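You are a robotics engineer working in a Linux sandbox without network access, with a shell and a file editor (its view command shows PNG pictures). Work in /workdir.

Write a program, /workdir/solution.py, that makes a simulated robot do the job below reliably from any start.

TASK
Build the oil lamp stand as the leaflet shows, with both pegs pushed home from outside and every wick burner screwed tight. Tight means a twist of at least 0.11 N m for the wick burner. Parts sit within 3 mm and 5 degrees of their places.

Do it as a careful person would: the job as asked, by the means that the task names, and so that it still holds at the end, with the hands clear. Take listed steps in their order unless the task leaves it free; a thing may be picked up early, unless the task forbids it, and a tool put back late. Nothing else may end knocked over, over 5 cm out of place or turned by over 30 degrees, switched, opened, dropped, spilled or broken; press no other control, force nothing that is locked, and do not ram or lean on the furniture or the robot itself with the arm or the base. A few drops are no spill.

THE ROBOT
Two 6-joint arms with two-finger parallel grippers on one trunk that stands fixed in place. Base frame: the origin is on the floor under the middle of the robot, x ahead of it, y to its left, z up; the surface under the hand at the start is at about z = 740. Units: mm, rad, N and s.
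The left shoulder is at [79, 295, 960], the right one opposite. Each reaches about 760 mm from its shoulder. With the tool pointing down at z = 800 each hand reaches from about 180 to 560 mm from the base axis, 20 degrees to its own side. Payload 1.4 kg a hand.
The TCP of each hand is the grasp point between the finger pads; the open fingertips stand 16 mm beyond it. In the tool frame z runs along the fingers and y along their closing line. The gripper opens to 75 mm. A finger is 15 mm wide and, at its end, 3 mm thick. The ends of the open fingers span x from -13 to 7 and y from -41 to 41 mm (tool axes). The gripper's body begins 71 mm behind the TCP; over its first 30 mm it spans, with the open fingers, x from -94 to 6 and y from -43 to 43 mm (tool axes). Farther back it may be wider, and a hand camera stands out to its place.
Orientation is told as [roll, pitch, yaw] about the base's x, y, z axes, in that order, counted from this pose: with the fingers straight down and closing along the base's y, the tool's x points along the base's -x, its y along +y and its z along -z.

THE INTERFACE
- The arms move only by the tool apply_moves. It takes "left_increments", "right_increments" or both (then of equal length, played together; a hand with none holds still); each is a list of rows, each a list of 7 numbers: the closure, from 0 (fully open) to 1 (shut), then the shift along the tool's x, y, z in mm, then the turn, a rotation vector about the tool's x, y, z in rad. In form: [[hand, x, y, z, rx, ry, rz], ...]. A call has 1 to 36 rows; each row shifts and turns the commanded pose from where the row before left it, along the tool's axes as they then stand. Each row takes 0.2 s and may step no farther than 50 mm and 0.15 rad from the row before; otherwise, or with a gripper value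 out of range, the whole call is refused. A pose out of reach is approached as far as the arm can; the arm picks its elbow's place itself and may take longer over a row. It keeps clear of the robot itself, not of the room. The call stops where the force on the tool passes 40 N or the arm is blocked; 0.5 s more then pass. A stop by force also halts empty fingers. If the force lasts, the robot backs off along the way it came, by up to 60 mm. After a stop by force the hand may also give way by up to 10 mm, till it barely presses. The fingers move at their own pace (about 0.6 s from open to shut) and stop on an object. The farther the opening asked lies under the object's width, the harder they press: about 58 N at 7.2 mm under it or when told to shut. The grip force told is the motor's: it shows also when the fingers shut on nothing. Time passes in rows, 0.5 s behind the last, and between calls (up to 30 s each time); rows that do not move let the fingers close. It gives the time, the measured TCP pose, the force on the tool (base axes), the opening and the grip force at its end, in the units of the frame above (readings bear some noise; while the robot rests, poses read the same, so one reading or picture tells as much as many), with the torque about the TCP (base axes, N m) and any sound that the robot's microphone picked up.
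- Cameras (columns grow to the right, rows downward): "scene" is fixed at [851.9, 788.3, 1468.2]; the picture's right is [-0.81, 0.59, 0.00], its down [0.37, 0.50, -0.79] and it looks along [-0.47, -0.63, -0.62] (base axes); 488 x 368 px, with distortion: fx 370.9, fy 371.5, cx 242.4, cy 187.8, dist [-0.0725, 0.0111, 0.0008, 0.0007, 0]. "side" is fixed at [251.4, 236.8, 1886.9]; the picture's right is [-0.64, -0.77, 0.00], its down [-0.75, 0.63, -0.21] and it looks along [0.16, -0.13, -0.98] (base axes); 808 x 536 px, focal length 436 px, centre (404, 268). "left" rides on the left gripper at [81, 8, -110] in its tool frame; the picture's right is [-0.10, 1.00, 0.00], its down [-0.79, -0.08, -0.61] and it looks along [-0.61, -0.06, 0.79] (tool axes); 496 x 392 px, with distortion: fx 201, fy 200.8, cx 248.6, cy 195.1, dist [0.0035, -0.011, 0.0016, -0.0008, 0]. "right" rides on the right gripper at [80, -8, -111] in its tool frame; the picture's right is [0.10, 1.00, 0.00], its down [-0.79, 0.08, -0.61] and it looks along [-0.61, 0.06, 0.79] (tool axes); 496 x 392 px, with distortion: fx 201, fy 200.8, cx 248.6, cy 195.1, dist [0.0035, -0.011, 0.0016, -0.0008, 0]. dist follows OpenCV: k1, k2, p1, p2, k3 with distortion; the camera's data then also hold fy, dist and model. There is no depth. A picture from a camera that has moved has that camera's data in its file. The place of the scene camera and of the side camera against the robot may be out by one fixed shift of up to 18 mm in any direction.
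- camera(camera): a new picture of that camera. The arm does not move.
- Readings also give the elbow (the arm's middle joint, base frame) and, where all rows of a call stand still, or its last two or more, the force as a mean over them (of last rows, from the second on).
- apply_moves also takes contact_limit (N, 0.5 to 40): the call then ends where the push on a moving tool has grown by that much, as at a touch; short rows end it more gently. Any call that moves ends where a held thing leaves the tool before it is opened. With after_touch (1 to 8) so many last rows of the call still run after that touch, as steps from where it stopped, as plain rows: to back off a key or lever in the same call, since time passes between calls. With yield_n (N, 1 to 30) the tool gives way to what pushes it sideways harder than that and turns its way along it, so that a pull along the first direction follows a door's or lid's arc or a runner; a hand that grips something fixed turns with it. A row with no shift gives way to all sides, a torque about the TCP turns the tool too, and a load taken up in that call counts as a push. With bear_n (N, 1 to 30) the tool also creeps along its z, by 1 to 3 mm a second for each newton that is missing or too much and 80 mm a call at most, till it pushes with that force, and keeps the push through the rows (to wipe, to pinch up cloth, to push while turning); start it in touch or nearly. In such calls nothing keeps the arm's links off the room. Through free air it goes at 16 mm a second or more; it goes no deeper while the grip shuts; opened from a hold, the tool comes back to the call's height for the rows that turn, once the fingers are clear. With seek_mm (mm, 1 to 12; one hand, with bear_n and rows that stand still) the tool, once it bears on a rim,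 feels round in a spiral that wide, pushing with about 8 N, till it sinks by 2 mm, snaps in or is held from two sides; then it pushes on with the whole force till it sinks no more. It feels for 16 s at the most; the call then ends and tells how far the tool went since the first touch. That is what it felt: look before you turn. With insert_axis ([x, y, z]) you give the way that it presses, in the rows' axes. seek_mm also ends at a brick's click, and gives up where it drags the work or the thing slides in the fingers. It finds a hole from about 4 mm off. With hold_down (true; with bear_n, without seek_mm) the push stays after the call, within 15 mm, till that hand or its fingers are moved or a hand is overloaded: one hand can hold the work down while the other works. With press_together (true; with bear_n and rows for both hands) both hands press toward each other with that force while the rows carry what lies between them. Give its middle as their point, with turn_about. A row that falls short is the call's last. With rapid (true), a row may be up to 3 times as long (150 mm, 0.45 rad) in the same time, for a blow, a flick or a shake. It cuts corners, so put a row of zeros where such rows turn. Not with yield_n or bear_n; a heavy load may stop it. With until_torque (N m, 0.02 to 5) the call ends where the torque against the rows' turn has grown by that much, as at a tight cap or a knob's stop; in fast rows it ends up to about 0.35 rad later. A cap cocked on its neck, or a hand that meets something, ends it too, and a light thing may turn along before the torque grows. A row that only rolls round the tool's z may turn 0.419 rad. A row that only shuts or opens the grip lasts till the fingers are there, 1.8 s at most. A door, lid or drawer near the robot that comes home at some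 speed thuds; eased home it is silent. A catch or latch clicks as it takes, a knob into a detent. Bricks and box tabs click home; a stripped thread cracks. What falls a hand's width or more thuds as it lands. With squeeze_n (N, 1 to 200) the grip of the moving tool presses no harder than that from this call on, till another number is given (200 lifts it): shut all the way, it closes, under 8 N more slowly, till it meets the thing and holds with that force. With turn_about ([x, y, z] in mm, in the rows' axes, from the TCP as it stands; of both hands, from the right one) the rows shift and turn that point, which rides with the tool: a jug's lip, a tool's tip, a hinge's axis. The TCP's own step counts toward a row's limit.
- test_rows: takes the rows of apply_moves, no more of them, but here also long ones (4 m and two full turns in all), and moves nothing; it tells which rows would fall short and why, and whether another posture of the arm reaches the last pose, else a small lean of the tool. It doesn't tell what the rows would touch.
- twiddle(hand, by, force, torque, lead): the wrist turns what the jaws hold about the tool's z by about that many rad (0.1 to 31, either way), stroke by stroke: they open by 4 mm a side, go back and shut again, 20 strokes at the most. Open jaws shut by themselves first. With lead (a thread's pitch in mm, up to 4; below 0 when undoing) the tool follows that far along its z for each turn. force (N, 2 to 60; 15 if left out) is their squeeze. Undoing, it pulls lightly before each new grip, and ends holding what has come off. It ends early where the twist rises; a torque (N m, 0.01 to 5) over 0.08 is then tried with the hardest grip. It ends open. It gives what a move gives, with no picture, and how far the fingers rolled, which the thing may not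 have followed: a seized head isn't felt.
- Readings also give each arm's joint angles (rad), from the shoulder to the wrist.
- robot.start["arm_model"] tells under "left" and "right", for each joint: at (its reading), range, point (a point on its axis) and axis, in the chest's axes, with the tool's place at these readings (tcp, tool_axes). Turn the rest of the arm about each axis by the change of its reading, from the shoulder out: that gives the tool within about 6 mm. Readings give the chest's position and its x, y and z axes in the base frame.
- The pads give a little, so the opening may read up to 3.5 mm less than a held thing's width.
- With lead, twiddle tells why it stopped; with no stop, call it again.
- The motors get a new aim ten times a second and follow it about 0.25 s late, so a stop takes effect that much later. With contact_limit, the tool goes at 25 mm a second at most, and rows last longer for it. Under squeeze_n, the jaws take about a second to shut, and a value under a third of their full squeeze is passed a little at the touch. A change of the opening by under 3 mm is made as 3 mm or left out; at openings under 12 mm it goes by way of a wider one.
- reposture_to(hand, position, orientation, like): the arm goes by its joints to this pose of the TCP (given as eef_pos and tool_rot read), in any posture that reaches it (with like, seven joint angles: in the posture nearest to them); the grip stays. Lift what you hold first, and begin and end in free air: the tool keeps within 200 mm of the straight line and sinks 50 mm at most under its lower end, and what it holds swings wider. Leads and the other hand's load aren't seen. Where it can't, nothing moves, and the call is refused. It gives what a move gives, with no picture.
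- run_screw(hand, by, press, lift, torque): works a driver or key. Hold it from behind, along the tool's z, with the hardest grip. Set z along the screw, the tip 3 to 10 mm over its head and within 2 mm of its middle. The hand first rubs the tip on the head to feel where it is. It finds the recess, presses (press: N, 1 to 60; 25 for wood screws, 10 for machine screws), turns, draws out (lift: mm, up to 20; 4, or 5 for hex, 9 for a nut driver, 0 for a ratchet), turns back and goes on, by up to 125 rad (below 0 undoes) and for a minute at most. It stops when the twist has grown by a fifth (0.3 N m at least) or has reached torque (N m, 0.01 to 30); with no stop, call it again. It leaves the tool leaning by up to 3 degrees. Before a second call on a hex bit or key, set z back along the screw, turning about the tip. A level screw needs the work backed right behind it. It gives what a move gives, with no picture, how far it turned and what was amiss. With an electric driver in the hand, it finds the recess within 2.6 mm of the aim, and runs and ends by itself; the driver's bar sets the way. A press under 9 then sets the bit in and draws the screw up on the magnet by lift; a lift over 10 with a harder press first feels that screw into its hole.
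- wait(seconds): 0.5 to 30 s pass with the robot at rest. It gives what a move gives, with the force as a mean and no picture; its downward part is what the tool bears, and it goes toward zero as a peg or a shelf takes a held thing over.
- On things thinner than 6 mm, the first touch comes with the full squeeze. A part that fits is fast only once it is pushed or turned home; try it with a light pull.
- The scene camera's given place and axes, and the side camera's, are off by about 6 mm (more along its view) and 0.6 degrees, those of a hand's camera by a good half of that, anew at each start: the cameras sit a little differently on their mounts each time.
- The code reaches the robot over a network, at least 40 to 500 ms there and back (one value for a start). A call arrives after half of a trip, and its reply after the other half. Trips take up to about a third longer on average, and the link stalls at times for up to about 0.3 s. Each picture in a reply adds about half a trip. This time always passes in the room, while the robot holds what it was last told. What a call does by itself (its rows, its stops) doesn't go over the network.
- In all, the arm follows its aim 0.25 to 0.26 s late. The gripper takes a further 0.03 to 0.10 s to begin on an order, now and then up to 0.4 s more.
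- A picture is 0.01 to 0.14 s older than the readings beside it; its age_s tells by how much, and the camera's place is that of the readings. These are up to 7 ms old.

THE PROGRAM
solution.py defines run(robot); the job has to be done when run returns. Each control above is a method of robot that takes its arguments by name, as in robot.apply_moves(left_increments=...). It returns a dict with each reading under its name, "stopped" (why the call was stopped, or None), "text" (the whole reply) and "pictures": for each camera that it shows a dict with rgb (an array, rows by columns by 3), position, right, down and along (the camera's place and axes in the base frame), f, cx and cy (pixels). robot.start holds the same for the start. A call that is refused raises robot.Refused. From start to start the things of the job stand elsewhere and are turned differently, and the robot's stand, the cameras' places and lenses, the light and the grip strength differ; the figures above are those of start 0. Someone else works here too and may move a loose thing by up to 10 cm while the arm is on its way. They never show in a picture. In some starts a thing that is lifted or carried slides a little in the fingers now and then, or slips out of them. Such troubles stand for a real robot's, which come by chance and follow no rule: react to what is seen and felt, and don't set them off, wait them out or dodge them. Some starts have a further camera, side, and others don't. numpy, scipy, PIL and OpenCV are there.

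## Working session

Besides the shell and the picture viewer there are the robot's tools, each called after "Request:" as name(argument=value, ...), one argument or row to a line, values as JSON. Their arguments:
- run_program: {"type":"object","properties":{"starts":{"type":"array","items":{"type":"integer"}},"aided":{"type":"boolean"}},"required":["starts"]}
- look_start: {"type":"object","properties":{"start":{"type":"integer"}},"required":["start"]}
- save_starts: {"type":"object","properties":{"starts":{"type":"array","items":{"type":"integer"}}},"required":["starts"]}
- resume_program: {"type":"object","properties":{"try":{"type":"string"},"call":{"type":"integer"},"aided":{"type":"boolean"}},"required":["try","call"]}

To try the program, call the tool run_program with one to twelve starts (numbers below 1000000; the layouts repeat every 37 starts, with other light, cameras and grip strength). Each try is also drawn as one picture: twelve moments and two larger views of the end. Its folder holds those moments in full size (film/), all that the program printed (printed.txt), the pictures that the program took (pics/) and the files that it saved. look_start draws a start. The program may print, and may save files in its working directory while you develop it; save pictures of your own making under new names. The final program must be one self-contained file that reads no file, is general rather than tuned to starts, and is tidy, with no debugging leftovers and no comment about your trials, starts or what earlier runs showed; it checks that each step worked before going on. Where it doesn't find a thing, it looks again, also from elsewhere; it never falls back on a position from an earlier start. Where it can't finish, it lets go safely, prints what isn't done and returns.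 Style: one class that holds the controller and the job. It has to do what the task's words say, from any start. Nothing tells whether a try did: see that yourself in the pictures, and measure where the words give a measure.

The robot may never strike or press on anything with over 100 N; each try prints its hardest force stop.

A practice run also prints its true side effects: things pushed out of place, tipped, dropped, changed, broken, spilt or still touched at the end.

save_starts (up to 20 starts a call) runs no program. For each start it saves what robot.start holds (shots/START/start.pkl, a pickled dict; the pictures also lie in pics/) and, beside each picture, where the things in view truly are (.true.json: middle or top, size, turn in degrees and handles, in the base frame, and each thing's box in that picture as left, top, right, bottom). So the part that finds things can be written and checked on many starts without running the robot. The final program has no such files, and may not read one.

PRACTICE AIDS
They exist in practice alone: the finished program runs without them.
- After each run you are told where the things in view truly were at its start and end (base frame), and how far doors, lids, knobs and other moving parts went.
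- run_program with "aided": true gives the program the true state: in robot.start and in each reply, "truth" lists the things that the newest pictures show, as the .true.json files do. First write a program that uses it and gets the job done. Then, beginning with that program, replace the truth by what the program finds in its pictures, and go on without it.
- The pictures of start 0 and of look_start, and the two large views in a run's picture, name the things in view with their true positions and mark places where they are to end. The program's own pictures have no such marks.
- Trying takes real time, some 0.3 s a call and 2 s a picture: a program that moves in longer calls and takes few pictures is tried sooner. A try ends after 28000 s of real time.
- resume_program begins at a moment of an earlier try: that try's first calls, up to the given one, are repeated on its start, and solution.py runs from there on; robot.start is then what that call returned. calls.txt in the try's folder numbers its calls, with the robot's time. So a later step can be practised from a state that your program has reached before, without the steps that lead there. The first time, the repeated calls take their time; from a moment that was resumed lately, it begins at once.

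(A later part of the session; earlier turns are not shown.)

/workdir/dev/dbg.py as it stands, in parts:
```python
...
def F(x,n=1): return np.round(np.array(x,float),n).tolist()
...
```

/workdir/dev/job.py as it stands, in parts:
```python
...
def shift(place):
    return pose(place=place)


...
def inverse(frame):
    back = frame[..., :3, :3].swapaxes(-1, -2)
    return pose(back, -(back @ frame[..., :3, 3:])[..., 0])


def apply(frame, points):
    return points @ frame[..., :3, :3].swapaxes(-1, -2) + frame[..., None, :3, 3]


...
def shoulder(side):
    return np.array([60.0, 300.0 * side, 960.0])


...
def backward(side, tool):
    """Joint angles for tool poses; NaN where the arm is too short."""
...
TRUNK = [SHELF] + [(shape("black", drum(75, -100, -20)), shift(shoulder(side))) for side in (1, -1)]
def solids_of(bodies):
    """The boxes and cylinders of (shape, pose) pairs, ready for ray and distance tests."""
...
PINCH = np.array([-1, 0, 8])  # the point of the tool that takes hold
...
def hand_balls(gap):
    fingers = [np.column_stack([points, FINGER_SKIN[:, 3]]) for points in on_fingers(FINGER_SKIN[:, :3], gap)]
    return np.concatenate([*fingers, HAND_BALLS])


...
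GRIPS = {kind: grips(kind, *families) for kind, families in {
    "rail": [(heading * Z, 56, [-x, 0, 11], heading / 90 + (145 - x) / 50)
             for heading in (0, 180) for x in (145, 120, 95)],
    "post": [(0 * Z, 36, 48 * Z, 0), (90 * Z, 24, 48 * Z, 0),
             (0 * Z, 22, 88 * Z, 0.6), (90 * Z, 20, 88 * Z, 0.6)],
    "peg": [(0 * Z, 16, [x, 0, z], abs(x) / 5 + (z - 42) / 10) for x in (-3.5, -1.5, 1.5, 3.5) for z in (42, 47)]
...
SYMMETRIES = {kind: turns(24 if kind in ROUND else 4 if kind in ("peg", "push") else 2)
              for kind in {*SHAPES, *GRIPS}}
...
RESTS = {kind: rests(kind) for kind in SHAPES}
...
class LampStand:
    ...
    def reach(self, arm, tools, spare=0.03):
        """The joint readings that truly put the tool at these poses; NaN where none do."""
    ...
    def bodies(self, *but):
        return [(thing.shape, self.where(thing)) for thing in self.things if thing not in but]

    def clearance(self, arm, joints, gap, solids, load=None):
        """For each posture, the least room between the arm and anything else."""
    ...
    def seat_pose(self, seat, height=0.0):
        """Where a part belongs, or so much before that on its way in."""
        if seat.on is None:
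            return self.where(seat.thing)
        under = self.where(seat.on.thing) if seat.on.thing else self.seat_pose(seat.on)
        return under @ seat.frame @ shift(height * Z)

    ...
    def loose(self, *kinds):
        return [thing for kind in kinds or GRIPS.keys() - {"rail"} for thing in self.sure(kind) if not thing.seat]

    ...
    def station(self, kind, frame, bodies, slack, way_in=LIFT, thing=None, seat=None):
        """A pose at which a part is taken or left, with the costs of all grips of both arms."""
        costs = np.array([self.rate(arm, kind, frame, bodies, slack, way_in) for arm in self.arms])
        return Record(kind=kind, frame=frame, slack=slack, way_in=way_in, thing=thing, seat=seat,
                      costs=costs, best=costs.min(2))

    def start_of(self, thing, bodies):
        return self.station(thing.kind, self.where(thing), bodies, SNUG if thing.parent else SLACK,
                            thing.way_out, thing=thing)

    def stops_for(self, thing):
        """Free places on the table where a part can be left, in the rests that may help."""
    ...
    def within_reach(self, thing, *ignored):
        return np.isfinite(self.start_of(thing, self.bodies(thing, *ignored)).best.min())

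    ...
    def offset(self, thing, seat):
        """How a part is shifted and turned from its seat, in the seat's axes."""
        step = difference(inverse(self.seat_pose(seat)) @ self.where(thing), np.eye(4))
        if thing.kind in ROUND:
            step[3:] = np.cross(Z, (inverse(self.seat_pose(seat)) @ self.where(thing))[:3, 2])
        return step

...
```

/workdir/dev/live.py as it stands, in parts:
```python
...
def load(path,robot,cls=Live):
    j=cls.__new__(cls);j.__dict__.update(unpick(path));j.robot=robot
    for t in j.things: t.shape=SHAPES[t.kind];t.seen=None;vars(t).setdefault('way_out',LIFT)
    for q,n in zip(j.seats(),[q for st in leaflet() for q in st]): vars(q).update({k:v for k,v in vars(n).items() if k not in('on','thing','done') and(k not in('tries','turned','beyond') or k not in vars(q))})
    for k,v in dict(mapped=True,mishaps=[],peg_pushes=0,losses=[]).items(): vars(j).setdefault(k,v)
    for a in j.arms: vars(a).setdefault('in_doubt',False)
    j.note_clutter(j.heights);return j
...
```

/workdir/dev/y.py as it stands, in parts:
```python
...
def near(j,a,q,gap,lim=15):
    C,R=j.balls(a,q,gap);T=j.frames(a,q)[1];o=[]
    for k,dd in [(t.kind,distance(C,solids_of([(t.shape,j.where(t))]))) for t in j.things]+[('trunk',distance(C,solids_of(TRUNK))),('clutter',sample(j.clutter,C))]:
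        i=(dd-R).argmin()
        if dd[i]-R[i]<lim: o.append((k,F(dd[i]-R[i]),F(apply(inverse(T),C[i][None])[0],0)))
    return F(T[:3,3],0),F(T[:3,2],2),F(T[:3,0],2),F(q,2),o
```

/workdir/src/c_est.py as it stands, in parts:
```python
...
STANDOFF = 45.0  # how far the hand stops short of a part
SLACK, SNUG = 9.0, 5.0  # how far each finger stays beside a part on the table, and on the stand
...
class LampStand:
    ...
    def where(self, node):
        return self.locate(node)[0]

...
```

```bash
cd /workdir && cat > dev/y4.py <<'E'
from y import *
import live,glob
j=live.load(glob.glob(f'/workdir/runs/{sys.argv[1]}/ck_{sys.argv[2]}_*')[0],None,LampStand)
print([(t.kind,F(j.where(t)[:2,3],0),t.trusted) for t in j.things])
seat=[q for q in j.steps[3] if not q.thing][0]
fr=j.seat_pose(seat,seat.short);print(F(fr[:3,3]),F(fr[:3,2],2))
way=(seat.rim+8)*fr[:3,2]
G=GRIPS['peg'];tools=fr@SYMMETRIES['peg']@np.array([g.frame for g in G])[:,None]
for a in j.arms:
    Q=j.reach(a,np.stack([tools,tools@shift(-18*Z),tools@shift(-STANDOFF*Z),shift(way)@tools]));ok=np.isfinite(Q[...,0])
    print(a.name,ok.sum((1,2)),(ok.all(0)&(tools[...,2,2]<.1)).sum(), F(a.foot.frame[:3,3]),F(a.offset.value*1e3,0))
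    R=[]
    for i,k in np.argwhere(ok.all(0)&(tools[...,2,2]<.1)):
        w=G[i].width;r=min((j.clearance(a,Q[st,i,k],g,solids_of(j.bodies()+TRUNK)),st,g) for st,g in((0,w+10),(0,w),(1,w+10),(2,w+10),(3,w)))
        R.append((round(float(r[0]),1),r[1],int(i),w,near(j,a,Q[r[1],i,k],r[2],3)))
    for x in sorted(R,reverse=True)[:6]: print('  ',x)
e=j.station('peg',fr,j.bodies(),SNUG,way,seat=seat);print(e.best.min(1),np.isfinite(e.best).sum(1))
for t in j.loose('peg'):
    s=j.start_of(t,j.bodies(t));print((s.best+e.best).min(1))
print([(t.kind,j.within_reach(t)) for t in j.loose()])
E
./py dev/y4.py 034_start137 272
```

```text
[('base', [568.0, 5.0], True), ('post', [547.0, 182.0], True), ('peg', [548.0, 172.0], True), ('rail', [569.0, 6.0], True), ('peg', [324.0, -64.0], True), ('burner', [357.0, 408.0], True), ('yellow', [498.0, 520.0], True), ('burner', [346.0, 58.0], True), ('burner', [381.0, -263.0], True), ('green', [417.0, -373.0], True), ('chimney', [378.0, 340.0], True), ('chimney', [525.0, 384.0], True), ('green', [702.0, 252.0], True), ('finial', [683.0, -212.0], True), ('post', [590.0, -172.0], True), ('burner', [621.0, -355.0], True), ('chimney', [453.0, -263.0], True), ('chimney', [405.0, -199.0], True), ('yellow', [683.0, 23.0], True)]
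[589.2, -163.8, 844.5] [0.12, -0.99, -0.0]
left [136 159 186  77] 77 [72.2, 294.7, 956.4] [12.0, 1.0, -3.0, 49.0, 45.0, -47.0]
   (-7.9, 0, 287, 16, ([583.0, -210.0, 844.0], [0.97, -0.23, -0.0], [-0.23, -0.97, -0.0], [0.85, 1.41, 1.05, -0.95, 2.17, 1.62], [('rail', -7.9, [-23.0, 17.0, -3.0]), ('post', 0.1, [-31.0, 13.0, -11.0])]))
   (-7.9, 0, 207, 16, ([585.0, -210.0, 844.0], [0.97, -0.23, -0.0], [-0.23, -0.97, -0.0], [0.85, 1.41, 1.04, -0.94, 2.16, 1.62], [('rail', -7.9, [-23.0, 17.0, -3.0]), ('post', -1.9, [-31.0, 13.0, -11.0])]))
   (-8.0, 3, 286, 16, ([588.0, -246.0, 844.0], [0.92, -0.39, -0.0], [-0.39, -0.92, -0.0], [0.84, 1.52, 0.8, -0.81, 1.98, 1.62], [('rail', -8.0, [-86.0, 11.0, -75.0]), ('post', -1.7, [-66.0, 28.0, -40.0]), ('trunk', 1.4, [-249.0, -115.0, -588.0])]))
   (-8.0, 1, 127, 16, ([571.0, -205.0, 844.0], [0.97, -0.23, -0.0], [-0.23, -0.97, -0.0], [0.86, 1.36, 1.16, -1.01, 2.18, 1.62], [('rail', -8.0, [-23.0, 17.0, -3.0])]))
   (-8.0, 1, 47, 16, ([573.0, -205.0, 844.0], [0.97, -0.23, -0.0], [-0.23, -0.97, -0.0], [0.86, 1.37, 1.15, -1.0, 2.18, 1.62], [('rail', -8.0, [-23.0, 18.0, -3.0])]))
   (-8.9, 1, 7, 16, ([572.0, -200.0, 844.0], [0.97, -0.23, -0.0], [-0.23, -0.97, -0.0], [0.86, 1.35, 1.19, -1.02, 2.17, 1.62], [('rail', -8.9, [-15.0, 16.0, 6.0])]))
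right [140 126 100 144] 100 [72.3, -299.3, 956.7] [6.0, -6.0, 7.0, 29.0, 19.0, -9.0]
   (6.4, 0, 63, 16, ([585.0, -216.0, 844.0], [0.68, 0.73, -0.0], [-0.73, 0.68, 0.0], [-0.17, 1.13, 1.81, -1.4, 0.57, 1.58], []))
   (6.3, 0, 237, 16, ([590.0, -215.0, 844.0], [0.72, 0.69, -0.0], [-0.69, 0.72, 0.0], [-0.16, 1.12, 1.83, -1.41, 0.63, 1.58], []))
   (5.5, 0, 143, 16, ([587.0, -216.0, 844.0], [0.68, 0.73, -0.0], [-0.73, 0.68, 0.0], [-0.17, 1.13, 1.8, -1.39, 0.57, 1.58], []))
   (5.3, 0, 317, 16, ([592.0, -215.0, 844.0], [0.72, 0.69, -0.0], [-0.69, 0.72, 0.0], [-0.15, 1.13, 1.82, -1.41, 0.63, 1.58], []))
   (4.4, 0, 223, 16, ([590.0, -215.0, 844.0], [0.68, 0.73, -0.0], [-0.73, 0.68, 0.0], [-0.16, 1.14, 1.79, -1.38, 0.57, 1.58], []))
   (4.4, 0, 62, 16, ([586.0, -217.0, 844.0], [0.54, 0.84, -0.0], [-0.84, 0.54, 0.0], [-0.18, 1.18, 1.65, -1.29, 0.38, 1.58], []))
[  inf 10.89] [ 0 14]
[inf inf]
[('finial', np.True_), ('peg', np.True_), ('yellow', np.True_), ('yellow', np.True_), ('green', np.True_), ('green', np.True_), ('chimney', np.True_), ('chimney', np.True_), ('chimney', np.True_), ('chimney', np.True_), ('burner', np.True_), ('burner', np.True_), ('burner', np.True_), ('burner', np.True_)]
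```

```bash
cd /workdir && cat >> dev/y4.py <<'E'
t=j.loose('peg')[0];s=j.start_of(t,j.bodies(t));stops=j.stops_for(t);print(len(stops),sorted({tuple(F(q.frame[:2,3],-1)) for q in stops})[:12])
for i in np.flatnonzero(np.isfinite(e.best[1])):
    g=G[i];k=e.costs[1,i].argmin();T=tools[i,k];q=j.reach(j.arms[1],T)
    # table clearance when lying
    lying=shift([350,-170,740])@RESTS['peg'][1][0];tt=lying@SYMMETRIES['peg']@g.frame;kk=tt[:,2,2].argmin();low=min(apply(tt[kk],hand_balls(16)[:,:3])[:,2]-hand_balls(16)[:,3])-738
    print(i,F(apply(g.frame,PINCH[None])[0]),F(g.frame[:3,2],2),F(g.frame[:3,0],2),round(e.best[1,i],1),F(q,2),'start',F(s.best[1,i]),'stops',F(min(x.best[1,i] for x in stops)),'low',F(low))
E
./py dev/y4.py 034_start137 272 | tail -16
```

```text
[('chimney', np.True_), ('chimney', np.True_), ('chimney', np.True_), ('chimney', np.True_), ('yellow', np.True_), ('yellow', np.True_), ('burner', np.True_), ('burner', np.True_), ('burner', np.True_), ('burner', np.True_), ('peg', np.True_), ('green', np.True_), ('green', np.True_), ('finial', np.True_)]
64 [(310.0, -330.0), (310.0, -160.0), (320.0, -350.0), (320.0, -310.0), (320.0, -180.0), (320.0, -150.0), (340.0, -360.0), (340.0, -300.0), (340.0, -190.0), (340.0, -140.0), (340.0, 520.0), (350.0, 510.0)]
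62 [-3.5, 0.0, 47.0] [0.64, 0.0, -0.77] [-0.77, 0.0, -0.64] 12.5 [-0.18, 1.18, 1.65, -1.29, 0.38, 1.58] start inf stops inf low -21.3
63 [-3.5, 0.0, 47.0] [0.77, 0.0, -0.64] [-0.64, 0.0, -0.77] 11.5 [-0.17, 1.13, 1.81, -1.4, 0.57, 1.58] start inf stops inf low -2.4
76 [-3.5, 0.0, 47.0] [0.71, 0.0, -0.71] [-0.71, 0.0, -0.71] 12.4 [-0.18, 1.16, 1.73, -1.35, 0.47, 1.58] start inf stops inf low -12.0
142 [-1.5, 0.0, 47.0] [0.64, 0.0, -0.77] [-0.77, 0.0, -0.64] 12.3 [-0.18, 1.19, 1.63, -1.28, 0.38, 1.58] start inf stops inf low -23.3
143 [-1.5, 0.0, 47.0] [0.77, 0.0, -0.64] [-0.64, 0.0, -0.77] 11.1 [-0.17, 1.13, 1.8, -1.39, 0.57, 1.58] start inf stops inf low -4.4
156 [-1.5, 0.0, 47.0] [0.71, 0.0, -0.71] [-0.71, 0.0, -0.71] 12.0 [-0.18, 1.16, 1.72, -1.34, 0.47, 1.58] start inf stops inf low -14.0
222 [1.5, 0.0, 47.0] [0.64, 0.0, -0.77] [-0.77, 0.0, -0.64] 12.7 [-0.18, 1.19, 1.62, -1.27, 0.38, 1.58] start inf stops inf low -26.3
223 [1.5, 0.0, 47.0] [0.77, 0.0, -0.64] [-0.64, 0.0, -0.77] 11.3 [-0.16, 1.14, 1.79, -1.38, 0.57, 1.58] start inf stops inf low -7.4
236 [1.5, 0.0, 47.0] [0.71, 0.0, -0.71] [-0.71, 0.0, -0.71] 11.7 [-0.17, 1.16, 1.71, -1.33, 0.47, 1.58] start inf stops inf low -17.0
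237 [1.5, 0.0, 47.0] [0.8, 0.0, -0.6] [-0.6, 0.0, -0.8] 10.9 [-0.16, 1.12, 1.83, -1.41, 0.63, 1.58] start inf stops inf low -1.6
302 [3.5, 0.0, 47.0] [0.64, 0.0, -0.77] [-0.77, 0.0, -0.64] 13.0 [-0.18, 1.2, 1.61, -1.26, 0.38, 1.58] start inf stops inf low -28.3
303 [3.5, 0.0, 47.0] [0.77, 0.0, -0.64] [-0.64, 0.0, -0.77] 11.8 [-0.16, 1.14, 1.78, -1.38, 0.57, 1.58] start inf stops inf low -9.4
316 [3.5, 0.0, 47.0] [0.71, 0.0, -0.71] [-0.71, 0.0, -0.71] 12.0 [-0.17, 1.17, 1.69, -1.32, 0.48, 1.58] start inf stops inf low -19.0
317 [3.5, 0.0, 47.0] [0.8, 0.0, -0.6] [-0.6, 0.0, -0.8] 11.3 [-0.15, 1.13, 1.82, -1.41, 0.63, 1.58] start inf stops inf low -3.6
```

```bash
cd /workdir && cat > dev/y5.py <<'E'
from y import *
import live,glob
j=live.load(glob.glob(f'/workdir/runs/{sys.argv[1]}/ck_{sys.argv[2]}_*')[0],None,LampStand)
seat=[q for q in j.steps[3] if not q.thing][0]
fr=j.seat_pose(seat,seat.short);way=(seat.rim+8)*fr[:3,2];a=j.arms[1]
G=GRIPS['peg'];tools=fr@SYMMETRIES['peg']@np.array([g.frame for g in G])[:,None]
foot=a.foot.frame@shift(-shoulder(a.side))
def raw(T): return backward(a.side,inverse(foot)@T@inverse(a.tool.frame))-a.offset.value
for i,g in enumerate(G):
    p=apply(g.frame,PINCH[None])[0]
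    if abs(p[0]+1.5)+abs(p[2]-47)>.1: continue
    for k in range(4):
        T=tools[i,k];q=raw(np.array([T,T@shift(-18*Z),T@shift(-45*Z),shift(way)@T]))
        if np.isfinite(q[0]).all() and abs(q[0,5])<2.2 and -.3<q[0,4]<3.4 and T[2,2]<.1:
            print(i,k,F(g.frame[:3,2],2),'z',F(T[:3,2],2),F(q[0],2),'J4',F(q[:,3],2),'J3',F(q[:,2],2),F(j.clearance(a,q[0],26,solids_of(j.bodies()+TRUNK))))
E
./py dev/y5.py 034_start137 272
```

```text
123 3 [-0.5, 0.0, 0.87] z [0.6, -0.8, -0.0] [0.51, 1.3, 1.32, -1.01, 2.99, -1.5] J4 [-1.01, -0.99, -0.87, -1.09] J3 [1.32, 1.34, 1.36, 1.41] -28.8
124 3 [-0.64, 0.0, 0.77] z [0.73, -0.68, -0.0] [0.51, 1.23, 1.52, -1.18, 2.82, -1.53] J4 [-1.18, -1.19, -1.2, -1.23] J3 [1.52, 1.56, 1.6, 1.6] -23.2
125 3 [-0.77, 0.0, 0.64] z [0.84, -0.54, -0.0] [0.5, 1.16, 1.71, -1.3, 2.64, -1.54] J4 [-1.3, -1.33, -1.37, -1.35] J3 [1.71, 1.75, 1.81, 1.77] -21.0
126 3 [-0.87, 0.0, 0.5] z [0.92, -0.39, -0.0] [0.48, 1.12, 1.86, -1.41, 2.44, -1.55] J4 [-1.41, -1.45, -1.51, -1.46] J3 [1.86, 1.92, 1.99, 1.92] -11.9
127 3 [-0.94, 0.0, 0.34] z [0.97, -0.23, -0.0] [0.44, 1.08, 1.99, -1.51, 2.23, -1.55] J4 [-1.51, -1.56, -1.63, -1.55] J3 [1.99, 2.06, 2.15, 2.04] -8.1
128 3 [-0.98, 0.0, 0.17] z [1.0, -0.05, -0.0] [0.38, 1.06, 2.1, -1.6, 2.0, -1.55] J4 [-1.6, -1.66, -1.74, -1.63] J3 [2.1, 2.17, 2.27, 2.13] -7.9
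129 3 [-1.0, 0.0, -0.0] z [0.99, 0.12, -0.0] [0.31, 1.04, 2.17, -1.66, 1.75, -1.56] J4 [-1.66, -1.73, -1.83, -1.68] J3 [2.17, 2.25, 2.36, 2.2] -7.9
130 3 [-0.98, 0.0, -0.17] z [0.96, 0.29, -0.0] [0.23, 1.04, 2.21, -1.7, 1.49, -1.56] J4 [-1.7, -1.77, -1.87, -1.71] J3 [2.21, 2.29, 2.4, 2.22] -4.4
131 3 [-0.94, 0.0, -0.34] z [0.89, 0.45, -0.0] [0.14, 1.04, 2.22, -1.71, 1.23, -1.56] J4 [-1.71, -1.77, -1.87, -1.7] J3 [2.22, 2.29, 2.4, 2.22] -0.9
132 3 [-0.87, 0.0, -0.5] z [0.8, 0.6, -0.0] [0.05, 1.04, 2.2, -1.68, 0.97, -1.56] J4 [-1.68, -1.74, -1.82, -1.67] J3 [2.2, 2.26, 2.35, 2.18] 2.3
133 3 [-0.77, 0.0, -0.64] z [0.68, 0.73, -0.0] [-0.03, 1.05, 2.14, -1.63, 0.72, -1.56] J4 [-1.63, -1.68, -1.74, -1.61] J3 [2.14, 2.19, 2.26, 2.1] 5.5
134 3 [-0.64, 0.0, -0.77] z [0.54, 0.84, -0.0] [-0.09, 1.07, 2.05, -1.56, 0.48, -1.56] J4 [-1.56, -1.59, -1.62, -1.52] J3 [2.05, 2.08, 2.13, 2.0] 5.6
135 3 [-0.5, 0.0, -0.87] z [0.39, 0.92, 0.0] [-0.13, 1.1, 1.93, -1.47, 0.26, -1.57] J4 [-1.47, -1.48, -1.49, -1.42] J3 [1.93, 1.95, 1.98, 1.87] 2.8
136 3 [-0.34, 0.0, -0.94] z [0.23, 0.97, 0.0] [-0.16, 1.14, 1.78, -1.34, 0.05, -1.58] J4 [-1.34, -1.29, 2.4, 2.3] J3 [1.78, 1.79, 0.55, 0.35] 6.8
140 1 [0.34, 0.0, -0.94] z [0.23, 0.97, 0.0] [-0.18, 1.36, 1.22, -1.02, 0.03, 1.57] J4 [-1.02, -0.98, nan, nan] J3 [1.22, 1.23, nan, nan] -4.7
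141 1 [0.5, 0.0, -0.87] z [0.39, 0.92, 0.0] [-0.19, 1.27, 1.44, -1.16, 0.2, 1.58] J4 [-1.16, -1.17, -1.18, -1.1] J3 [1.44, 1.47, 1.5, 1.36] -4.4
142 1 [0.64, 0.0, -0.77] z [0.54, 0.84, -0.0] [-0.18, 1.2, 1.64, -1.28, 0.38, 1.58] J4 [-1.28, -1.3, -1.33, -1.23] J3 [1.64, 1.67, 1.72, 1.56] 1.0
143 1 [0.77, 0.0, -0.64] z [0.68, 0.73, -0.0] [-0.17, 1.14, 1.8, -1.39, 0.57, 1.58] J4 [-1.39, -1.42, -1.47, -1.34] J3 [1.8, 1.85, 1.92, 1.74] 3.2
144 1 [0.87, 0.0, -0.5] z [0.8, 0.6, -0.0] [-0.13, 1.1, 1.95, -1.49, 0.77, 1.58] J4 [-1.49, -1.53, -1.6, -1.45] J3 [1.95, 2.01, 2.09, 1.89] 6.3
145 1 [0.94, 0.0, -0.34] z [0.89, 0.45, -0.0] [-0.09, 1.07, 2.06, -1.58, 1.0, 1.58] J4 [-1.58, -1.63, -1.71, -1.54] J3 [2.06, 2.13, 2.23, 2.02] 6.9
146 1 [0.98, 0.0, -0.17] z [0.96, 0.29, -0.0] [-0.02, 1.05, 2.15, -1.65, 1.24, 1.58] J4 [-1.65, -1.71, -1.81, -1.62] J3 [2.15, 2.23, 2.33, 2.12] 7.8
147 1 [1.0, 0.0, 0.0] z [0.99, 0.12, -0.0] [0.06, 1.04, 2.21, -1.7, 1.49, 1.58] J4 [-1.7, -1.77, -1.87, -1.68] J3 [2.21, 2.29, 2.39, 2.19] 7.3
148 1 [0.98, 0.0, 0.17] z [1.0, -0.05, -0.0] [0.14, 1.04, 2.23, -1.72, 1.75, 1.58] J4 [-1.72, -1.79, -1.89, -1.72] J3 [2.23, 2.31, 2.41, 2.23] 4.4
149 1 [0.94, 0.0, 0.34] z [0.97, -0.23, -0.0] [0.23, 1.04, 2.22, -1.71, 2.02, 1.59] J4 [-1.71, -1.77, -1.86, -1.72] J3 [2.22, 2.29, 2.39, 2.23] -1.6
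150 1 [0.87, 0.0, 0.5] z [0.92, -0.39, -0.0] [0.32, 1.04, 2.18, -1.67, 2.27, 1.59] J4 [-1.67, -1.72, -1.79, -1.69] J3 [2.18, 2.24, 2.32, 2.2] -3.9
151 1 [0.77, 0.0, 0.64] z [0.84, -0.54, -0.0] [0.39, 1.06, 2.1, -1.6, 2.52, 1.59] J4 [-1.6, -1.63, -1.68, -1.63] J3 [2.1, 2.15, 2.21, 2.14] -7.1
152 1 [0.64, 0.0, 0.77] z [0.73, -0.68, -0.0] [0.44, 1.08, 2.0, -1.51, 2.75, 1.6] J4 [-1.51, -1.53, -1.55, -1.55] J3 [2.0, 2.03, 2.07, 2.05] -22.5
153 1 [0.5, 0.0, 0.87] z [0.6, -0.8, -0.0] [0.48, 1.11, 1.87, -1.39, 2.96, 1.62] J4 [-1.39, -1.38, -1.3, -1.45] J3 [1.87, 1.88, 1.9, 1.93] -22.7
156 1 [0.71, 0.0, -0.71] z [0.62, 0.79, -0.0] [-0.18, 1.17, 1.72, -1.33, 0.47, 1.58] J4 [-1.33, -1.36, -1.4, -1.29] J3 [1.72, 1.77, 1.83, 1.65] -1.1
157 1 [0.8, 0.0, -0.6] z [0.72, 0.69, -0.0] [-0.16, 1.13, 1.85, -1.42, 0.63, 1.58] J4 [-1.42, -1.46, -1.51, -1.38] J3 [1.85, 1.9, 1.98, 1.79] 4.7
158 1 [0.83, 0.0, -0.56] z [0.75, 0.66, -0.0] [-0.15, 1.11, 1.89, -1.45, 0.69, 1.58] J4 [-1.45, -1.49, -1.55, -1.41] J3 [1.89, 1.95, 2.03, 1.83] 6.2
159 1 [0.91, 0.0, -0.42] z [0.85, 0.53, -0.0] [-0.11, 1.08, 2.01, -1.54, 0.88, 1.58] J4 [-1.54, -1.59, -1.66, -1.5] J3 [2.01, 2.07, 2.16, 1.96] 6.6
```

```bash
cd /workdir && for r in runs/033_* runs/034_*; do echo "== $r"; awk '/MOVE finial.*seat/{f=1} f' $r/ev.txt | grep "MOVE\|tap\|WITNESS\|SETB\|confirm" | sed 's/\.0\([],]\)/\1/g' | awk '{ $1="";$2=""; if ($0 ~ /tap/) {n++; last=$0} else {if(n) print "   taps",n,last; n=0; print}}' | cut -c1-130; done 2>/dev/null | head -120
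```

```text
== runs/033_start100
== runs/033_start101
  MOVE finial[290, -271, 740] right -> seat [402, -47, 824] w 14 tilt 10 10
  WITNESS finial [0.4, -0.3, -1.8, 0.1, 0.3, -0.1]
   taps 1   tap rim 12 [0.4, 1.4, 15.5] [0.2, -0.8, 8.2, -0, -0.1, -0.1] up 0
  confirm finial [1, -0.4, 0.3, 0.7, -0.5, -1.4] [0, -0.3, 0, 0.6, -0.1, -1.3]
== runs/033_start105
  MOVE finial[671, 50, 740] right -> seat [542, 67, 825] w 14 tilt 80 80
  WITNESS finial [-2.1, -0.1, 1.3, -0, 0.6, -0.1]
   taps 2   tap rim 12 [-1.3, 0, 15.3] [2.2, -1.4, 11.5, -0.6, -0.6, 0] up 0
  WITNESS finial [1.2, -0, -0.5, 0, -0, -0.1]
   taps 3   tap rim 12 [-0.6, -0, 16.3] [0.3, -2, 9.7, -0.6, -0.5, -0] up 0
  WITNESS finial [0.5, -0.1, -2.6, -0.2, 1.5, -0.2]
   taps 3   tap rim 12 [-1.6, 1.2, 16.5] [-1, 1.5, 5.1, -0.1, -0.1, 0] up 0
  confirm finial [-0.1, -0.7, -0.1, -0.8, -0.3, 0.1] [-0.3, -0, 0.1, -0.1, -0.1, -0]
== runs/033_start81
  MOVE finial[350, -303, 740] right -> seat [497, 34, 825] w 14 tilt 40 40
  WITNESS finial [-1.8, 0.3, 0.6, -0.2, -0.4, -0]
   taps 1   tap rim 12 [0.4, 0.8, 15] [-0.9, -0.1, 5.6, -0.1, -0.1, -0] up 0
  confirm finial [0.4, -0, 0.6, 0.6, -0.3, -1.4] [-0, -0.2, 0.1, 0.4, -0.1, -1.3]
== runs/033_start82
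== runs/033_start89
  MOVE finial[462, -424, 740] right -> seat [459, 22, 824] w 14 tilt 30 30
  WITNESS finial [1.5, -0, -1.4, 0, 0.3, -0]
   taps 2   tap rim 12 [0.1, -0.3, 15.1] [0.5, -0.7, 12.8, -0.3, -0.1, 0.1] up 0
  WITNESS finial [-0.3, 0, -0.9, 0.1, -0.1, 0.1]
   taps 2   tap rim 12 [0.7, -0.8, 16.8] [0.2, -1.3, 9, -0.4, -0, -0] up 0
  confirm finial [-0.6, -0.3, 1, 0.4, -0.6, -0.4] [-0.1, -0.3, 0.1, 0.4, -0.1, -0.2]
== runs/033_start92
  MOVE finial[384, -344, 740] right -> seat [509, 171, 825] w 14 tilt 56 56
  WITNESS finial [-1, 0.1, 1.1, -0.1, 0.2, -0]
   taps 2   tap rim 12 [-0.3, 2.9, 13.3] [0.9, -1, 12.3, -0.3, -0.4, 0.1] up 0
  WITNESS finial [1, -0.2, -2.4, 0.1, 0.9, -0.1]
   taps 2   tap rim 12 [1.7, -1.2, 19.1] [1.5, 0.4, 12.7, -0.3, -0.4, 0] up 0
  confirm finial [0.7, -1.5, -0.1, -0.1, 0.8, -0.8] [-0, -0.4, -0, 0.1, 0, -1.1]
== runs/033_start96
  MOVE finial[228, -372, 747] right -> seat [409, 20, 825] w 14 tilt 0 90
  WITNESS finial [0, -0, -0.7, 0.1, -0.1, 0]
   taps 1   tap rim 12 [-0.5, 0.5, 16.3] [1.2, -0.4, 7.7, -0, -0.3, 0.2] up 0
  confirm finial [0.7, -0.1, -0.8, 0.5, 0.1, -0.2] [0.5, -0.2, -0.2, 0.3, 0.1, -0.3]
== runs/034_start111
  MOVE finial[631, -146, 740] right -> seat [501, 3, 825] w 14 tilt 60 60
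  WITNESS finial [-0.1, -0, -1.1, -0.1, 0.8, -0]
   taps 1   tap rim 12 [-0.3, 0.6, 15.8] [-0.4, -0.5, 4.6, 0.1, 0.2, 0.1] up 0
  confirm finial [0.4, -1.5, -0.9, -0.1, 0, 0.4] [0.2, -0.5, -0.3, 0.4, 0, 0]
== runs/034_start114
  MOVE finial[464, -424, 740] right -> seat [478, -47, 825] w 14 tilt 20 20
  WITNESS finial [0.8, 0.2, -2.2, -0.1, 0.6, 0]
   taps 2   tap rim 12 [0.7, 1.6, 19.4] [-0.2, -1.9, 13.3, -0.5, -0.2, -0.2] up 0
  WITNESS finial [-0.1, 0.1, -1.1, -0, -0.1, 0]
   taps 3   tap rim 12 [0.4, 1.2, 15.8] [-0.7, -1.6, 13.4, -0.7, -0.3, -0.2] up 0
  WITNESS finial [0.5, 0, -0.1, -0, 0.4, 0]
   taps 3   tap rim 12 [0, 1, 16.8] [-1.9, 0.9, 14.8, -0.5, -0.1, -0.2] up 0
  WITNESS finial [0.8, -0, -0.1, 0, -0.1, 0]
   taps 3   tap rim 12 [-0.4, 0.3, 15.3] [-0.7, -1.1, 7.6, -0.3, 0, 0.1] up 0
  WITNESS finial [1.2, -0.1, -0.4, 0.1, 0.5, 0]
   taps 1   tap rim 12 [0.3, 1.6, 15.5] [0.5, 0.9, 15.2, -0.5, -0.3, 0.1] up 0
  SETBACK Setback the finial does not find its seat advance>carry_out>insert>enter
  MOVE finial[464, -423, 743] right -> seat [479, -48, 825] w 14 tilt 60 60
  SETBACK Setback the finial is not where it was advance>carry_out>pick>approach>check
  MOVE finial[465, -421, 739] right -> seat [479, -47, 824] w 14 tilt 65 65
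  WITNESS finial [0.2, -0.2, 1, -1, -0.4, -0.6]
   taps 2   tap rim 12 [-0.3, -0.3, 17] [0.1, -1.4, 8.9, -0.4, -0.1, 0] up 0
  WITNESS finial [-1.9, -0, -0.8, 0.1, -0, 0]
   taps 2   tap rim 12 [0.7, -0.6, 16] [-0.3, -0.7, 6.2, 0.1, 0.2, 0.1] up 0
  confirm finial [0.7, -1.2, -0.1, 0.3, 0.1, 0.1] [0.3, -0.3, -0.2, 0.2, -0, -1.4]
== runs/034_start115
  MOVE finial[339, 167, 739] right -> seat [513, -28, 824] w 14 tilt 31 30
  WITNESS finial [-1, -0.3, -0.4, 4.9, 1.2, 7.7]
   taps 2   tap rim 12 [-0.3, -0.3, 16.3] [0.5, 0.6, 6.5, 0, -0.1, 0.2] up 0
  look r confirm>peek 10/0
  look r confirm>peek 9/0
  look r confirm>peek 12/0
  confirm finial [0.5, 0.9, -0.7, 0.8, -0.7, 1.1] [-0.2, 0.3, -1.1, 0.4, -0, 4.9]
  SETBACK Setback the finial does not sit right advance>carry_out>insert>confirm
  MOVE finial[512, -29, 823] left -> seat [513, -29, 824] w 14 tilt 40 40
  WITNESS finial [-2.4, -0.3, -0, 0.3, -0, 0.1]
   taps 1   tap rim 12 [-0.3, 3.1, 13.1] [0.2, -1.5, 8, -0.2, 0.1, 0.2] up 0
  confirm finial [-1.9, 0.2, -0.5, 0.8, 0.7, 1.4] [-0.1, 0.1, -0.1, 0.4, 0.2, 1.9]
== runs/034_start116
  MOVE finial[521, 20, 740] right -> seat [402, -68, 825] w 14 tilt 30 30
  WITNESS finial [1.9, 0.1, 1.7, -0, 0.7, 0]
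   taps 2   tap rim 12 [2, 1.1, 16.3] [2.8, -2.2, 8.1, -0.4, -0.4, 0.1] up 0
  WITNESS finial [29.1, 0.5, -16.4, -0.2, 18.3, 0.4]
   taps 3   tap rim 12 [0.6, -0.9, 17] [0.6, 1.8, 5.8, -0.1, -0, 0] up 0
  look r confirm>peek 10/0
  look r confirm>peek 9/0
  look r confirm>peek 10/0
  confirm finial [3.1, -0.3, -1.2, 1.5, 2.5, -8.4] [0.6, -0.7, -1.7, 1.3, 1.1, -9.5]
  SETBACK Setback the finial does not sit right advance>carry_out>insert>confirm
  MOVE finial[403, -68, 823] right -> seat [403, -68, 825] w 14 tilt 19 20
  WITNESS finial [0.7, -0.7, -0.7, 0.4, 0.4, -0]
   taps 2   tap rim 12 [-0.2, 0.5, 15.8] [0.5, -0.1, 7.9, 0, 0, 0.4] up 0
  confirm finial [1.4, -0.1, -0.7, 0.8, -0.6, -0.5] [-0.1, -0.2, -0.1, 0.5, -0.3, -1.4]
== runs/034_start119
  MOVE finial[440, -145, 740] right -> seat [398, 112, 825] w 14 tilt 30 30
  WITNESS finial [-2, -0.2, -1.4, 0.1, -0, -0.1]
   taps 1   tap rim 12 [0.6, -0.3, 16.9] [0.4, 0.1, 7.3, 0.1, -0.1, 0.1] up 0
  look l confirm>peek 7/0
  look l confirm>peek 8/0
  look l confirm>peek 9/0
  confirm finial [-0, -1.1, 0.7, -0.1, -0.4, 0.7] [0.1, -0.4, -1.2, 0.8, -0.1, 7.9]
  SETBACK Setback the finial does not sit right advance>carry_out>insert>confirm
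  MOVE finial[399, 112, 823] right -> seat [398, 112, 825] w 14 tilt 30 30
  WITNESS finial [-0.5, 0.2, 0.4, -0.2, -0.1, -0.1]
   taps 2   tap rim 12 [-0.5, -0.2, 15.9] [-0.2, 2.8, 11.5, 0, -0, 0] up 0
  confirm finial [1.1, 0.5, -0.5, 1.2, -0.6, -0.1] [-0.1, -0.1, -0, 0.6, -0.3, -3]
== runs/034_start121
  MOVE finial[438, -157, 740] right -> seat [439, 178, 824] w 14 tilt 45 45
  WITNESS finial [-1.8, -0.1, 2.2, 0.1, 0.3, -0.1]
   taps 1   tap rim 12 [0.1, -0.6, 16.6] [0.4, -1, 6, -0.1, 0, -0.1] up 0
  look l confirm>peek 9/0
  confirm finial [1.9, -1.3, 0.4, 0.8, 2.2, -1.2] [0.1, -0.2, -0, 0.2, 0.2, 0.1]
== runs/034_start132
  MOVE finial[401, -183, 740] left -> seat [470, 99, 825] w 14 tilt 30 30
  SETBACK Setback the hand does not get to the finial advance>carry_out>pick>approach
  MOVE finial[400, -183, 740] right -> seat [470, 99, 825] w 14 tilt 40 40
  WITNESS finial [0.4, -0.2, -1.6, 0.2, 0.3, 0.1]
   taps 1   tap rim 12 [0.3, 0.2, 15.9] [0.8, 0.8, 6.9, -0, 0.1, 0.2] up 0
  confirm finial [1.6, -0.3, -1, 0.8, -0.2, -0.8] [0.2, -0.3, -0.2, 0.6, 0, -2.1]
```

```bash
cd /workdir && awk '/MOVE finial.*seat/{f=1} f' runs/034_start114/ev.txt | grep -v " CK " | sed 's/\.0\([],]\)/\1/g' | cut -c1-170 | sed -n '8,150p' | grep -v "look.*align"
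```

```text
1060 2493.2   relax l follow [6, -11, 13, -14, 10, 10]
1062 2494.3   wit True sup0.95 n40 w0.95
1064 2503.4   WITNESS finial [0.8, 0.2, -2.2, -0.1, 0.6, 0]
1066 2508.2   relax r follow [-8, -22, -12, -1, -15, -12]
1070 2513.5   relax r follow [-6, 16, -5, 6, 2, 3]
1074 2520.9   tap rim 12 [-0.4, -0.6, 15.6] [2.1, 0.5, 13.1, -0.3, -0.1, 0] up 0
1075 2520.9   look r enter>check_load 6/0   load finial sup0.79 n53 col0.88 w0.56 step[-0, 0.1, 0, -0, -0, 0]
1076 2523.9   sink 16 0 [1.7, 0.8, 13.2, -0.4, -0.2, 0] [0.8, 1, 14.2, -0.3, -0.1, 0.1] [-6.1, -3.4, -3.1]
1085 2537.0   relax r follow [-5, 15, -1, -8, 6, -9]
1087 2539.8   relax r follow [3, -18, -18, 14, -13, 4]
1090 2543.7   relax r follow [-4, 17, -10, 6, -1, 5]
1092 2546.5   relax r follow [2, -38, 18, -19, -10, 8]
1095 2550.6   relax r follow [1, -21, 5, -1, -5, 9]
1097 2555.8   tap rim 12 [0.7, 1.6, 19.4] [-0.2, -1.9, 13.3, -0.5, -0.2, -0.2] up 0
1099 2570.8   feel [-0.2, -1.9, 13.3, -0.5, -0.2, -0.2] [0.9, -1.2, 9.5, 0.1, 0.2, -0.3]
1100 2570.8   look r enter>check_load 6/0   load finial sup0.80 n50 col0.87 w0.73 step[-0, 0.1, -0.1, 0, -0, 0]
1101 2574.3   sink 16 0 [0.1, -0.7, 10.1, 0.1, 0.2, -0.3] [-0.1, -2.5, 16.7, -0.2, 0.1, -0.3] [-7.4, -3.5, -4]
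1104 2582.1   wit True sup0.96 n52 w0.70
1105 2589.9   relax l follow [-11, -14, -20, 11, -13, -11]
1107 2591.0   WITNESS finial [-0.1, 0.1, -1.1, -0, -0.1, 0]
1111 2599.3   tap rim 12 [-0.3, 0.1, 15.9] [0.2, -0.9, 9.2, -0.4, -0, -0.1] up 0
1112 2599.3   look r enter>check_load 6/0   load finial sup0.75 n51 col0.86 w0.60 step[-0, -0, 0.1, -0, -0, 0.1]
1113 2602.8   sink 16 0 [-0.3, -0.9, 9.8, -0.5, -0, 0.1] [-0.4, -1.7, 16.4, -0.6, -0.2, 0.2] [-6.6, -3.6, -2.2]
1117 2608.8   relax r follow [-0, 8, 3, -2, -9, -5]
1121 2614.2   relax r follow [-3, 15, -5, 3, -7, -7]
1123 2616.9   relax r follow [4, -38, 16, -18, -12, 6]
1130 2628.6   tap rim 12 [0.4, -0.3, 16.7] [-0.9, -1.8, 13.2, -0.6, -0.3, -0.1] up 0
1132 2643.6   feel [-0.9, -1.8, 13.2, -0.6, -0.3, -0.1] [0.8, -0.9, 10.4, -0.1, 0.2, -0]
1133 2643.6   look r enter>check_load 6/0   load finial sup0.79 n47 col0.88 w0.77 step[0, 0, 0.3, -0, -0, -0]
1134 2646.8   sink 16 0 [0.3, -0.6, 11.4, -0.2, 0.2, -0.3] [-0.6, -0.7, 16, -0.3, 0.1, -0.3] [-6.4, -3.6, -3.1]
1141 2656.6   relax r follow [-1, -36, 21, -19, 5, -3]
1151 2672.6   tap rim 12 [0.4, 1.2, 15.8] [-0.7, -1.6, 13.4, -0.7, -0.3, -0.2] up 0
1152 2672.6   look r enter>check_load 7/0   load finial sup0.82 n46 col0.87 w0.83 step[0, 0.1, 0.2, -0, -0, 0]
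1153 2675.3   sink 16 0 [0.6, -0.5, 14.2, -0.7, -0.3, -0.1] [0.6, -0.2, 12.4, -0.5, -0.2, -0] [-0.2, -0.4, -0.2]
1156 2684.3   wit True sup0.96 n46 w0.97
1157 2693.2   relax l follow [-10, -13, -22, 16, -13, -9]
1159 2694.3   WITNESS finial [0.5, 0, -0.1, -0, 0.4, 0]
1161 2699.1   relax r follow [-4, -34, -1, -11, -13, 5]
1171 2714.7   tap rim 12 [0.7, -0.1, 15.3] [0.1, -0.2, 14.7, -0.4, -0.1, 0] up 0
1173 2729.7   feel [0.1, -0.2, 14.7, -0.4, -0.1, 0] [1.5, -0, 10.8, 0.3, 0.1, -0]
1174 2729.7   look r enter>check_load 5/0   load finial sup0.72 n43 col0.85 w0.75 step[0, 0, 0.1, 0, -0, -0]
1175 2733.0   sink 16 0 [0.3, -0.9, 11.2, 0.2, 0.1, -0.2] [-0.5, -0.3, 15.2, 0.3, 0.1, -0.2] [-6.9, -3.6, -2.9]
1183 2744.5   relax r follow [2, 14, -0, 1, -12, -9]
1187 2751.6   tap rim 12 [-0.6, 0.9, 15.6] [-1.7, 0.1, 14.3, -0.4, -0.3, -0.3] up 0
1188 2751.6   look r enter>check_load 6/0   load finial sup0.82 n45 col0.89 w0.79 step[-0, 0, 0, -0, 0, 0]
1189 2754.1   sink 16 0 [-0.5, 1, 15, -0.5, -0.3, -0.3] [-1.3, 1.4, 13.9, -0.3, -0.2, -0.3] [-4.4, -2.6, -2.3]
1191 2757.3   relax r follow [1, 32, -39, 25, -12, -8]
1195 2763.8   tap rim 12 [0, 1, 16.8] [-1.9, 0.9, 14.8, -0.5, -0.1, -0.2] up 0
1197 2778.8   feel [-1.9, 0.9, 14.8, -0.5, -0.1, -0.2] [0.9, -0.8, 11.3, 0.1, 0.1, 0.1]
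1198 2778.8   look r enter>check_load 6/0   load finial sup0.83 n45 col0.87 w0.79 step[-0, 0, -0, 0, 0, -0]
1199 2782.2   sink 16 0 [0.6, -0.7, 11.5, 0, 0.1, -0] [-0.5, -0, 14.9, 0.1, 0.1, -0] [-6.4, -4.5, -3]
1201 2790.6   relax l follow [9, -15, 14, -16, 15, 7]
1203 2791.7   wit True sup0.79 n35 w0.53
1205 2800.1   WITNESS finial [0.8, -0, -0.1, 0, -0.1, 0]
1208 2805.6   relax r follow [5, -38, 26, -23, 7, 6]
1217 2819.0   tap rim 12 [0.6, 1.4, 15.9] [-0.4, 0.7, 15.7, -0.6, -0.2, -0.1] up 0
1218 2819.0   look r enter>check_load 6/0   load finial sup0.83 n44 col0.88 w0.75 step[-0, 0.1, -0, -0, 0, -0]
1219 2821.5   sink 16 0 [0.2, 2.1, 15.3, -0.5, -0.2, -0.2] [-0.2, 1, 15.3, -0.6, -0.2, -0.2] [-1.7, -1.1, -0.6]
1221 2825.0   relax r follow [5, 36, -45, 28, -15, -10]
1226 2833.2   tap rim 12 [1.6, 0.5, 16.1] [1.7, 0.1, 15.5, -0.6, -0.3, -0] up 0
1229 2855.7   feel [1.7, 0.1, 15.5, -0.6, -0.3, -0] [1.6, -1.2, 10, 0.2, 0.4, -0.1]
1230 2855.7   look r enter>check_load 6/0   load finial sup0.75 n45 col0.88 w0.64 step[-0, 0.1, 0.1, 0, -0, -0]
1231 2859.2   sink 16 0 [0.7, -0.4, 10.1, 0.3, 0.4, -0.3] [-0.2, -0.8, 16, 0.3, 0.6, -0.3] [-5.8, -3.2, -2.5]
1233 2862.3   relax r follow [-4, -41, 26, -21, -16, -12]
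1236 2866.4   relax r follow [1, 24, -9, 10, 9, -10]
1243 2878.3   tap rim 12 [-0.4, 0.3, 15.3] [-0.7, -1.1, 7.6, -0.3, 0, 0.1] up 0
1244 2878.3   look r enter>check_load 6/0   load finial sup0.69 n39 col0.85 w0.59 step[-0, -0, 0, -0, -0, -0]
1245 2882.3   sink -3.0 0 [0.5, -0.2, 7.9, -0.3, 0, 0.1] [1, -0.9, 3.3, -0.6, -0.1, 0.3] [6.1, 2.6, 2.2]
1247 2885.9   press [(6, 0.6)] []
1248 2888.0   sink -3.0 0 [1.4, 0.6, 2.8, -0.5, -0.1, 0.4] [1.6, -0.8, 3.4, -1, -0.3, 0.3] [5.6, 3.2, 2.6]
1250 2891.6   press [(11, -0.2)] []
1251 2893.9   sink -3.0 0 [0.7, -0.4, 3.6, -0.9, -0.3, 0.3] [1.2, -1.3, 3.3, -1.2, -0.3, 0.3] [6.7, 3.2, 4.1]
1252 2897.2   sink 16 0 [1.2, -1.3, 3.3, -1.2, -0.3, 0.3] [1.5, -1.5, 16.9, -1.4, -0.4, 0.3] [-7.1, -3.8, -3.1]
1254 2904.8   relax l follow [3, -16, 18, -21, 6, 2]
1256 2905.9   wit True sup0.95 n43 w0.69
1258 2913.5   WITNESS finial [1.2, -0.1, -0.4, 0.1, 0.5, 0]
1260 2918.1   relax r follow [-1, -32, 21, -17, -8, 6]
1268 2930.9   tap rim 12 [0.3, 1.6, 15.5] [0.5, 0.9, 15.2, -0.5, -0.3, 0.1] up 0
1270 2945.9   feel [0.5, 0.9, 15.2, -0.5, -0.3, 0.1] [1.3, -0.5, 11.4, 0.1, 0.1, -0.1]
1271 2945.9   look r enter>check_load 5/1 ['chimney:0.46/0.71/0.44/b0.1']  load finial sup0.81 n45 col0.88 w0.62 step[0, 0, -0, 0, -0, -0.1]
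1272 2949.0   sink 16 0 [0.9, -0.8, 12, -0.1, 0.1, -0.4] [1, -3.1, 17.9, -0.5, -0.1, -0.3] [-4.5, -2.4, -1.6]
1272 2949.0 SETBACK Setback the finial does not find its seat advance>carry_out>insert>enter
1272 2949.0 RECOVER
1272 2949.0   relax l let_go [-3, 9, -7, 8, -10, -7]
1273 2950.1   relax r let_go [1, 18, -8, 11, -1, 4]
1281 2972.4   relax r release [-5, 22, 12, -12, -10, -10]
1284 2976.6   look r release>sight 2/0  
1284 2976.6   missing []
1284 2976.6 MOVE finial[464, -423, 743] right -> seat [479, -48, 825] w 14 tilt 60 60
1286 2989.0   relax r follow [9, -10, 12, -16, -8, -9]
1288 2990.1   look r check>sight 6/0  
1290 2995.5   look r check>sight 5/0  
1290 2995.5 SETBACK Setback the finial is not where it was advance>carry_out>pick>approach>check
1290 2995.5 RECOVER
1290 2995.5   relax l let_go [0, -6, 1, -3, -2, 1]
1291 2997.6   relax r let_go [8, 9, -19, -6, 11, 11]
1293 3003.4   relax r follow [-3, -15, 11, 18, -3, -13]
1294 3004.5   missing []
1294 3004.5 MOVE finial[465, -421, 739] right -> seat [479, -47, 824] w 14 tilt 65 65
1296 3009.0   look r check>sight 11/0  
1298 3014.4   look r check>sight 9/0  
1300 3018.8   look r check>sight 7/1 ['finial:0.90/0.96/0.33/b0.0'] 
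1302 3024.1   shut [13] [14]
```

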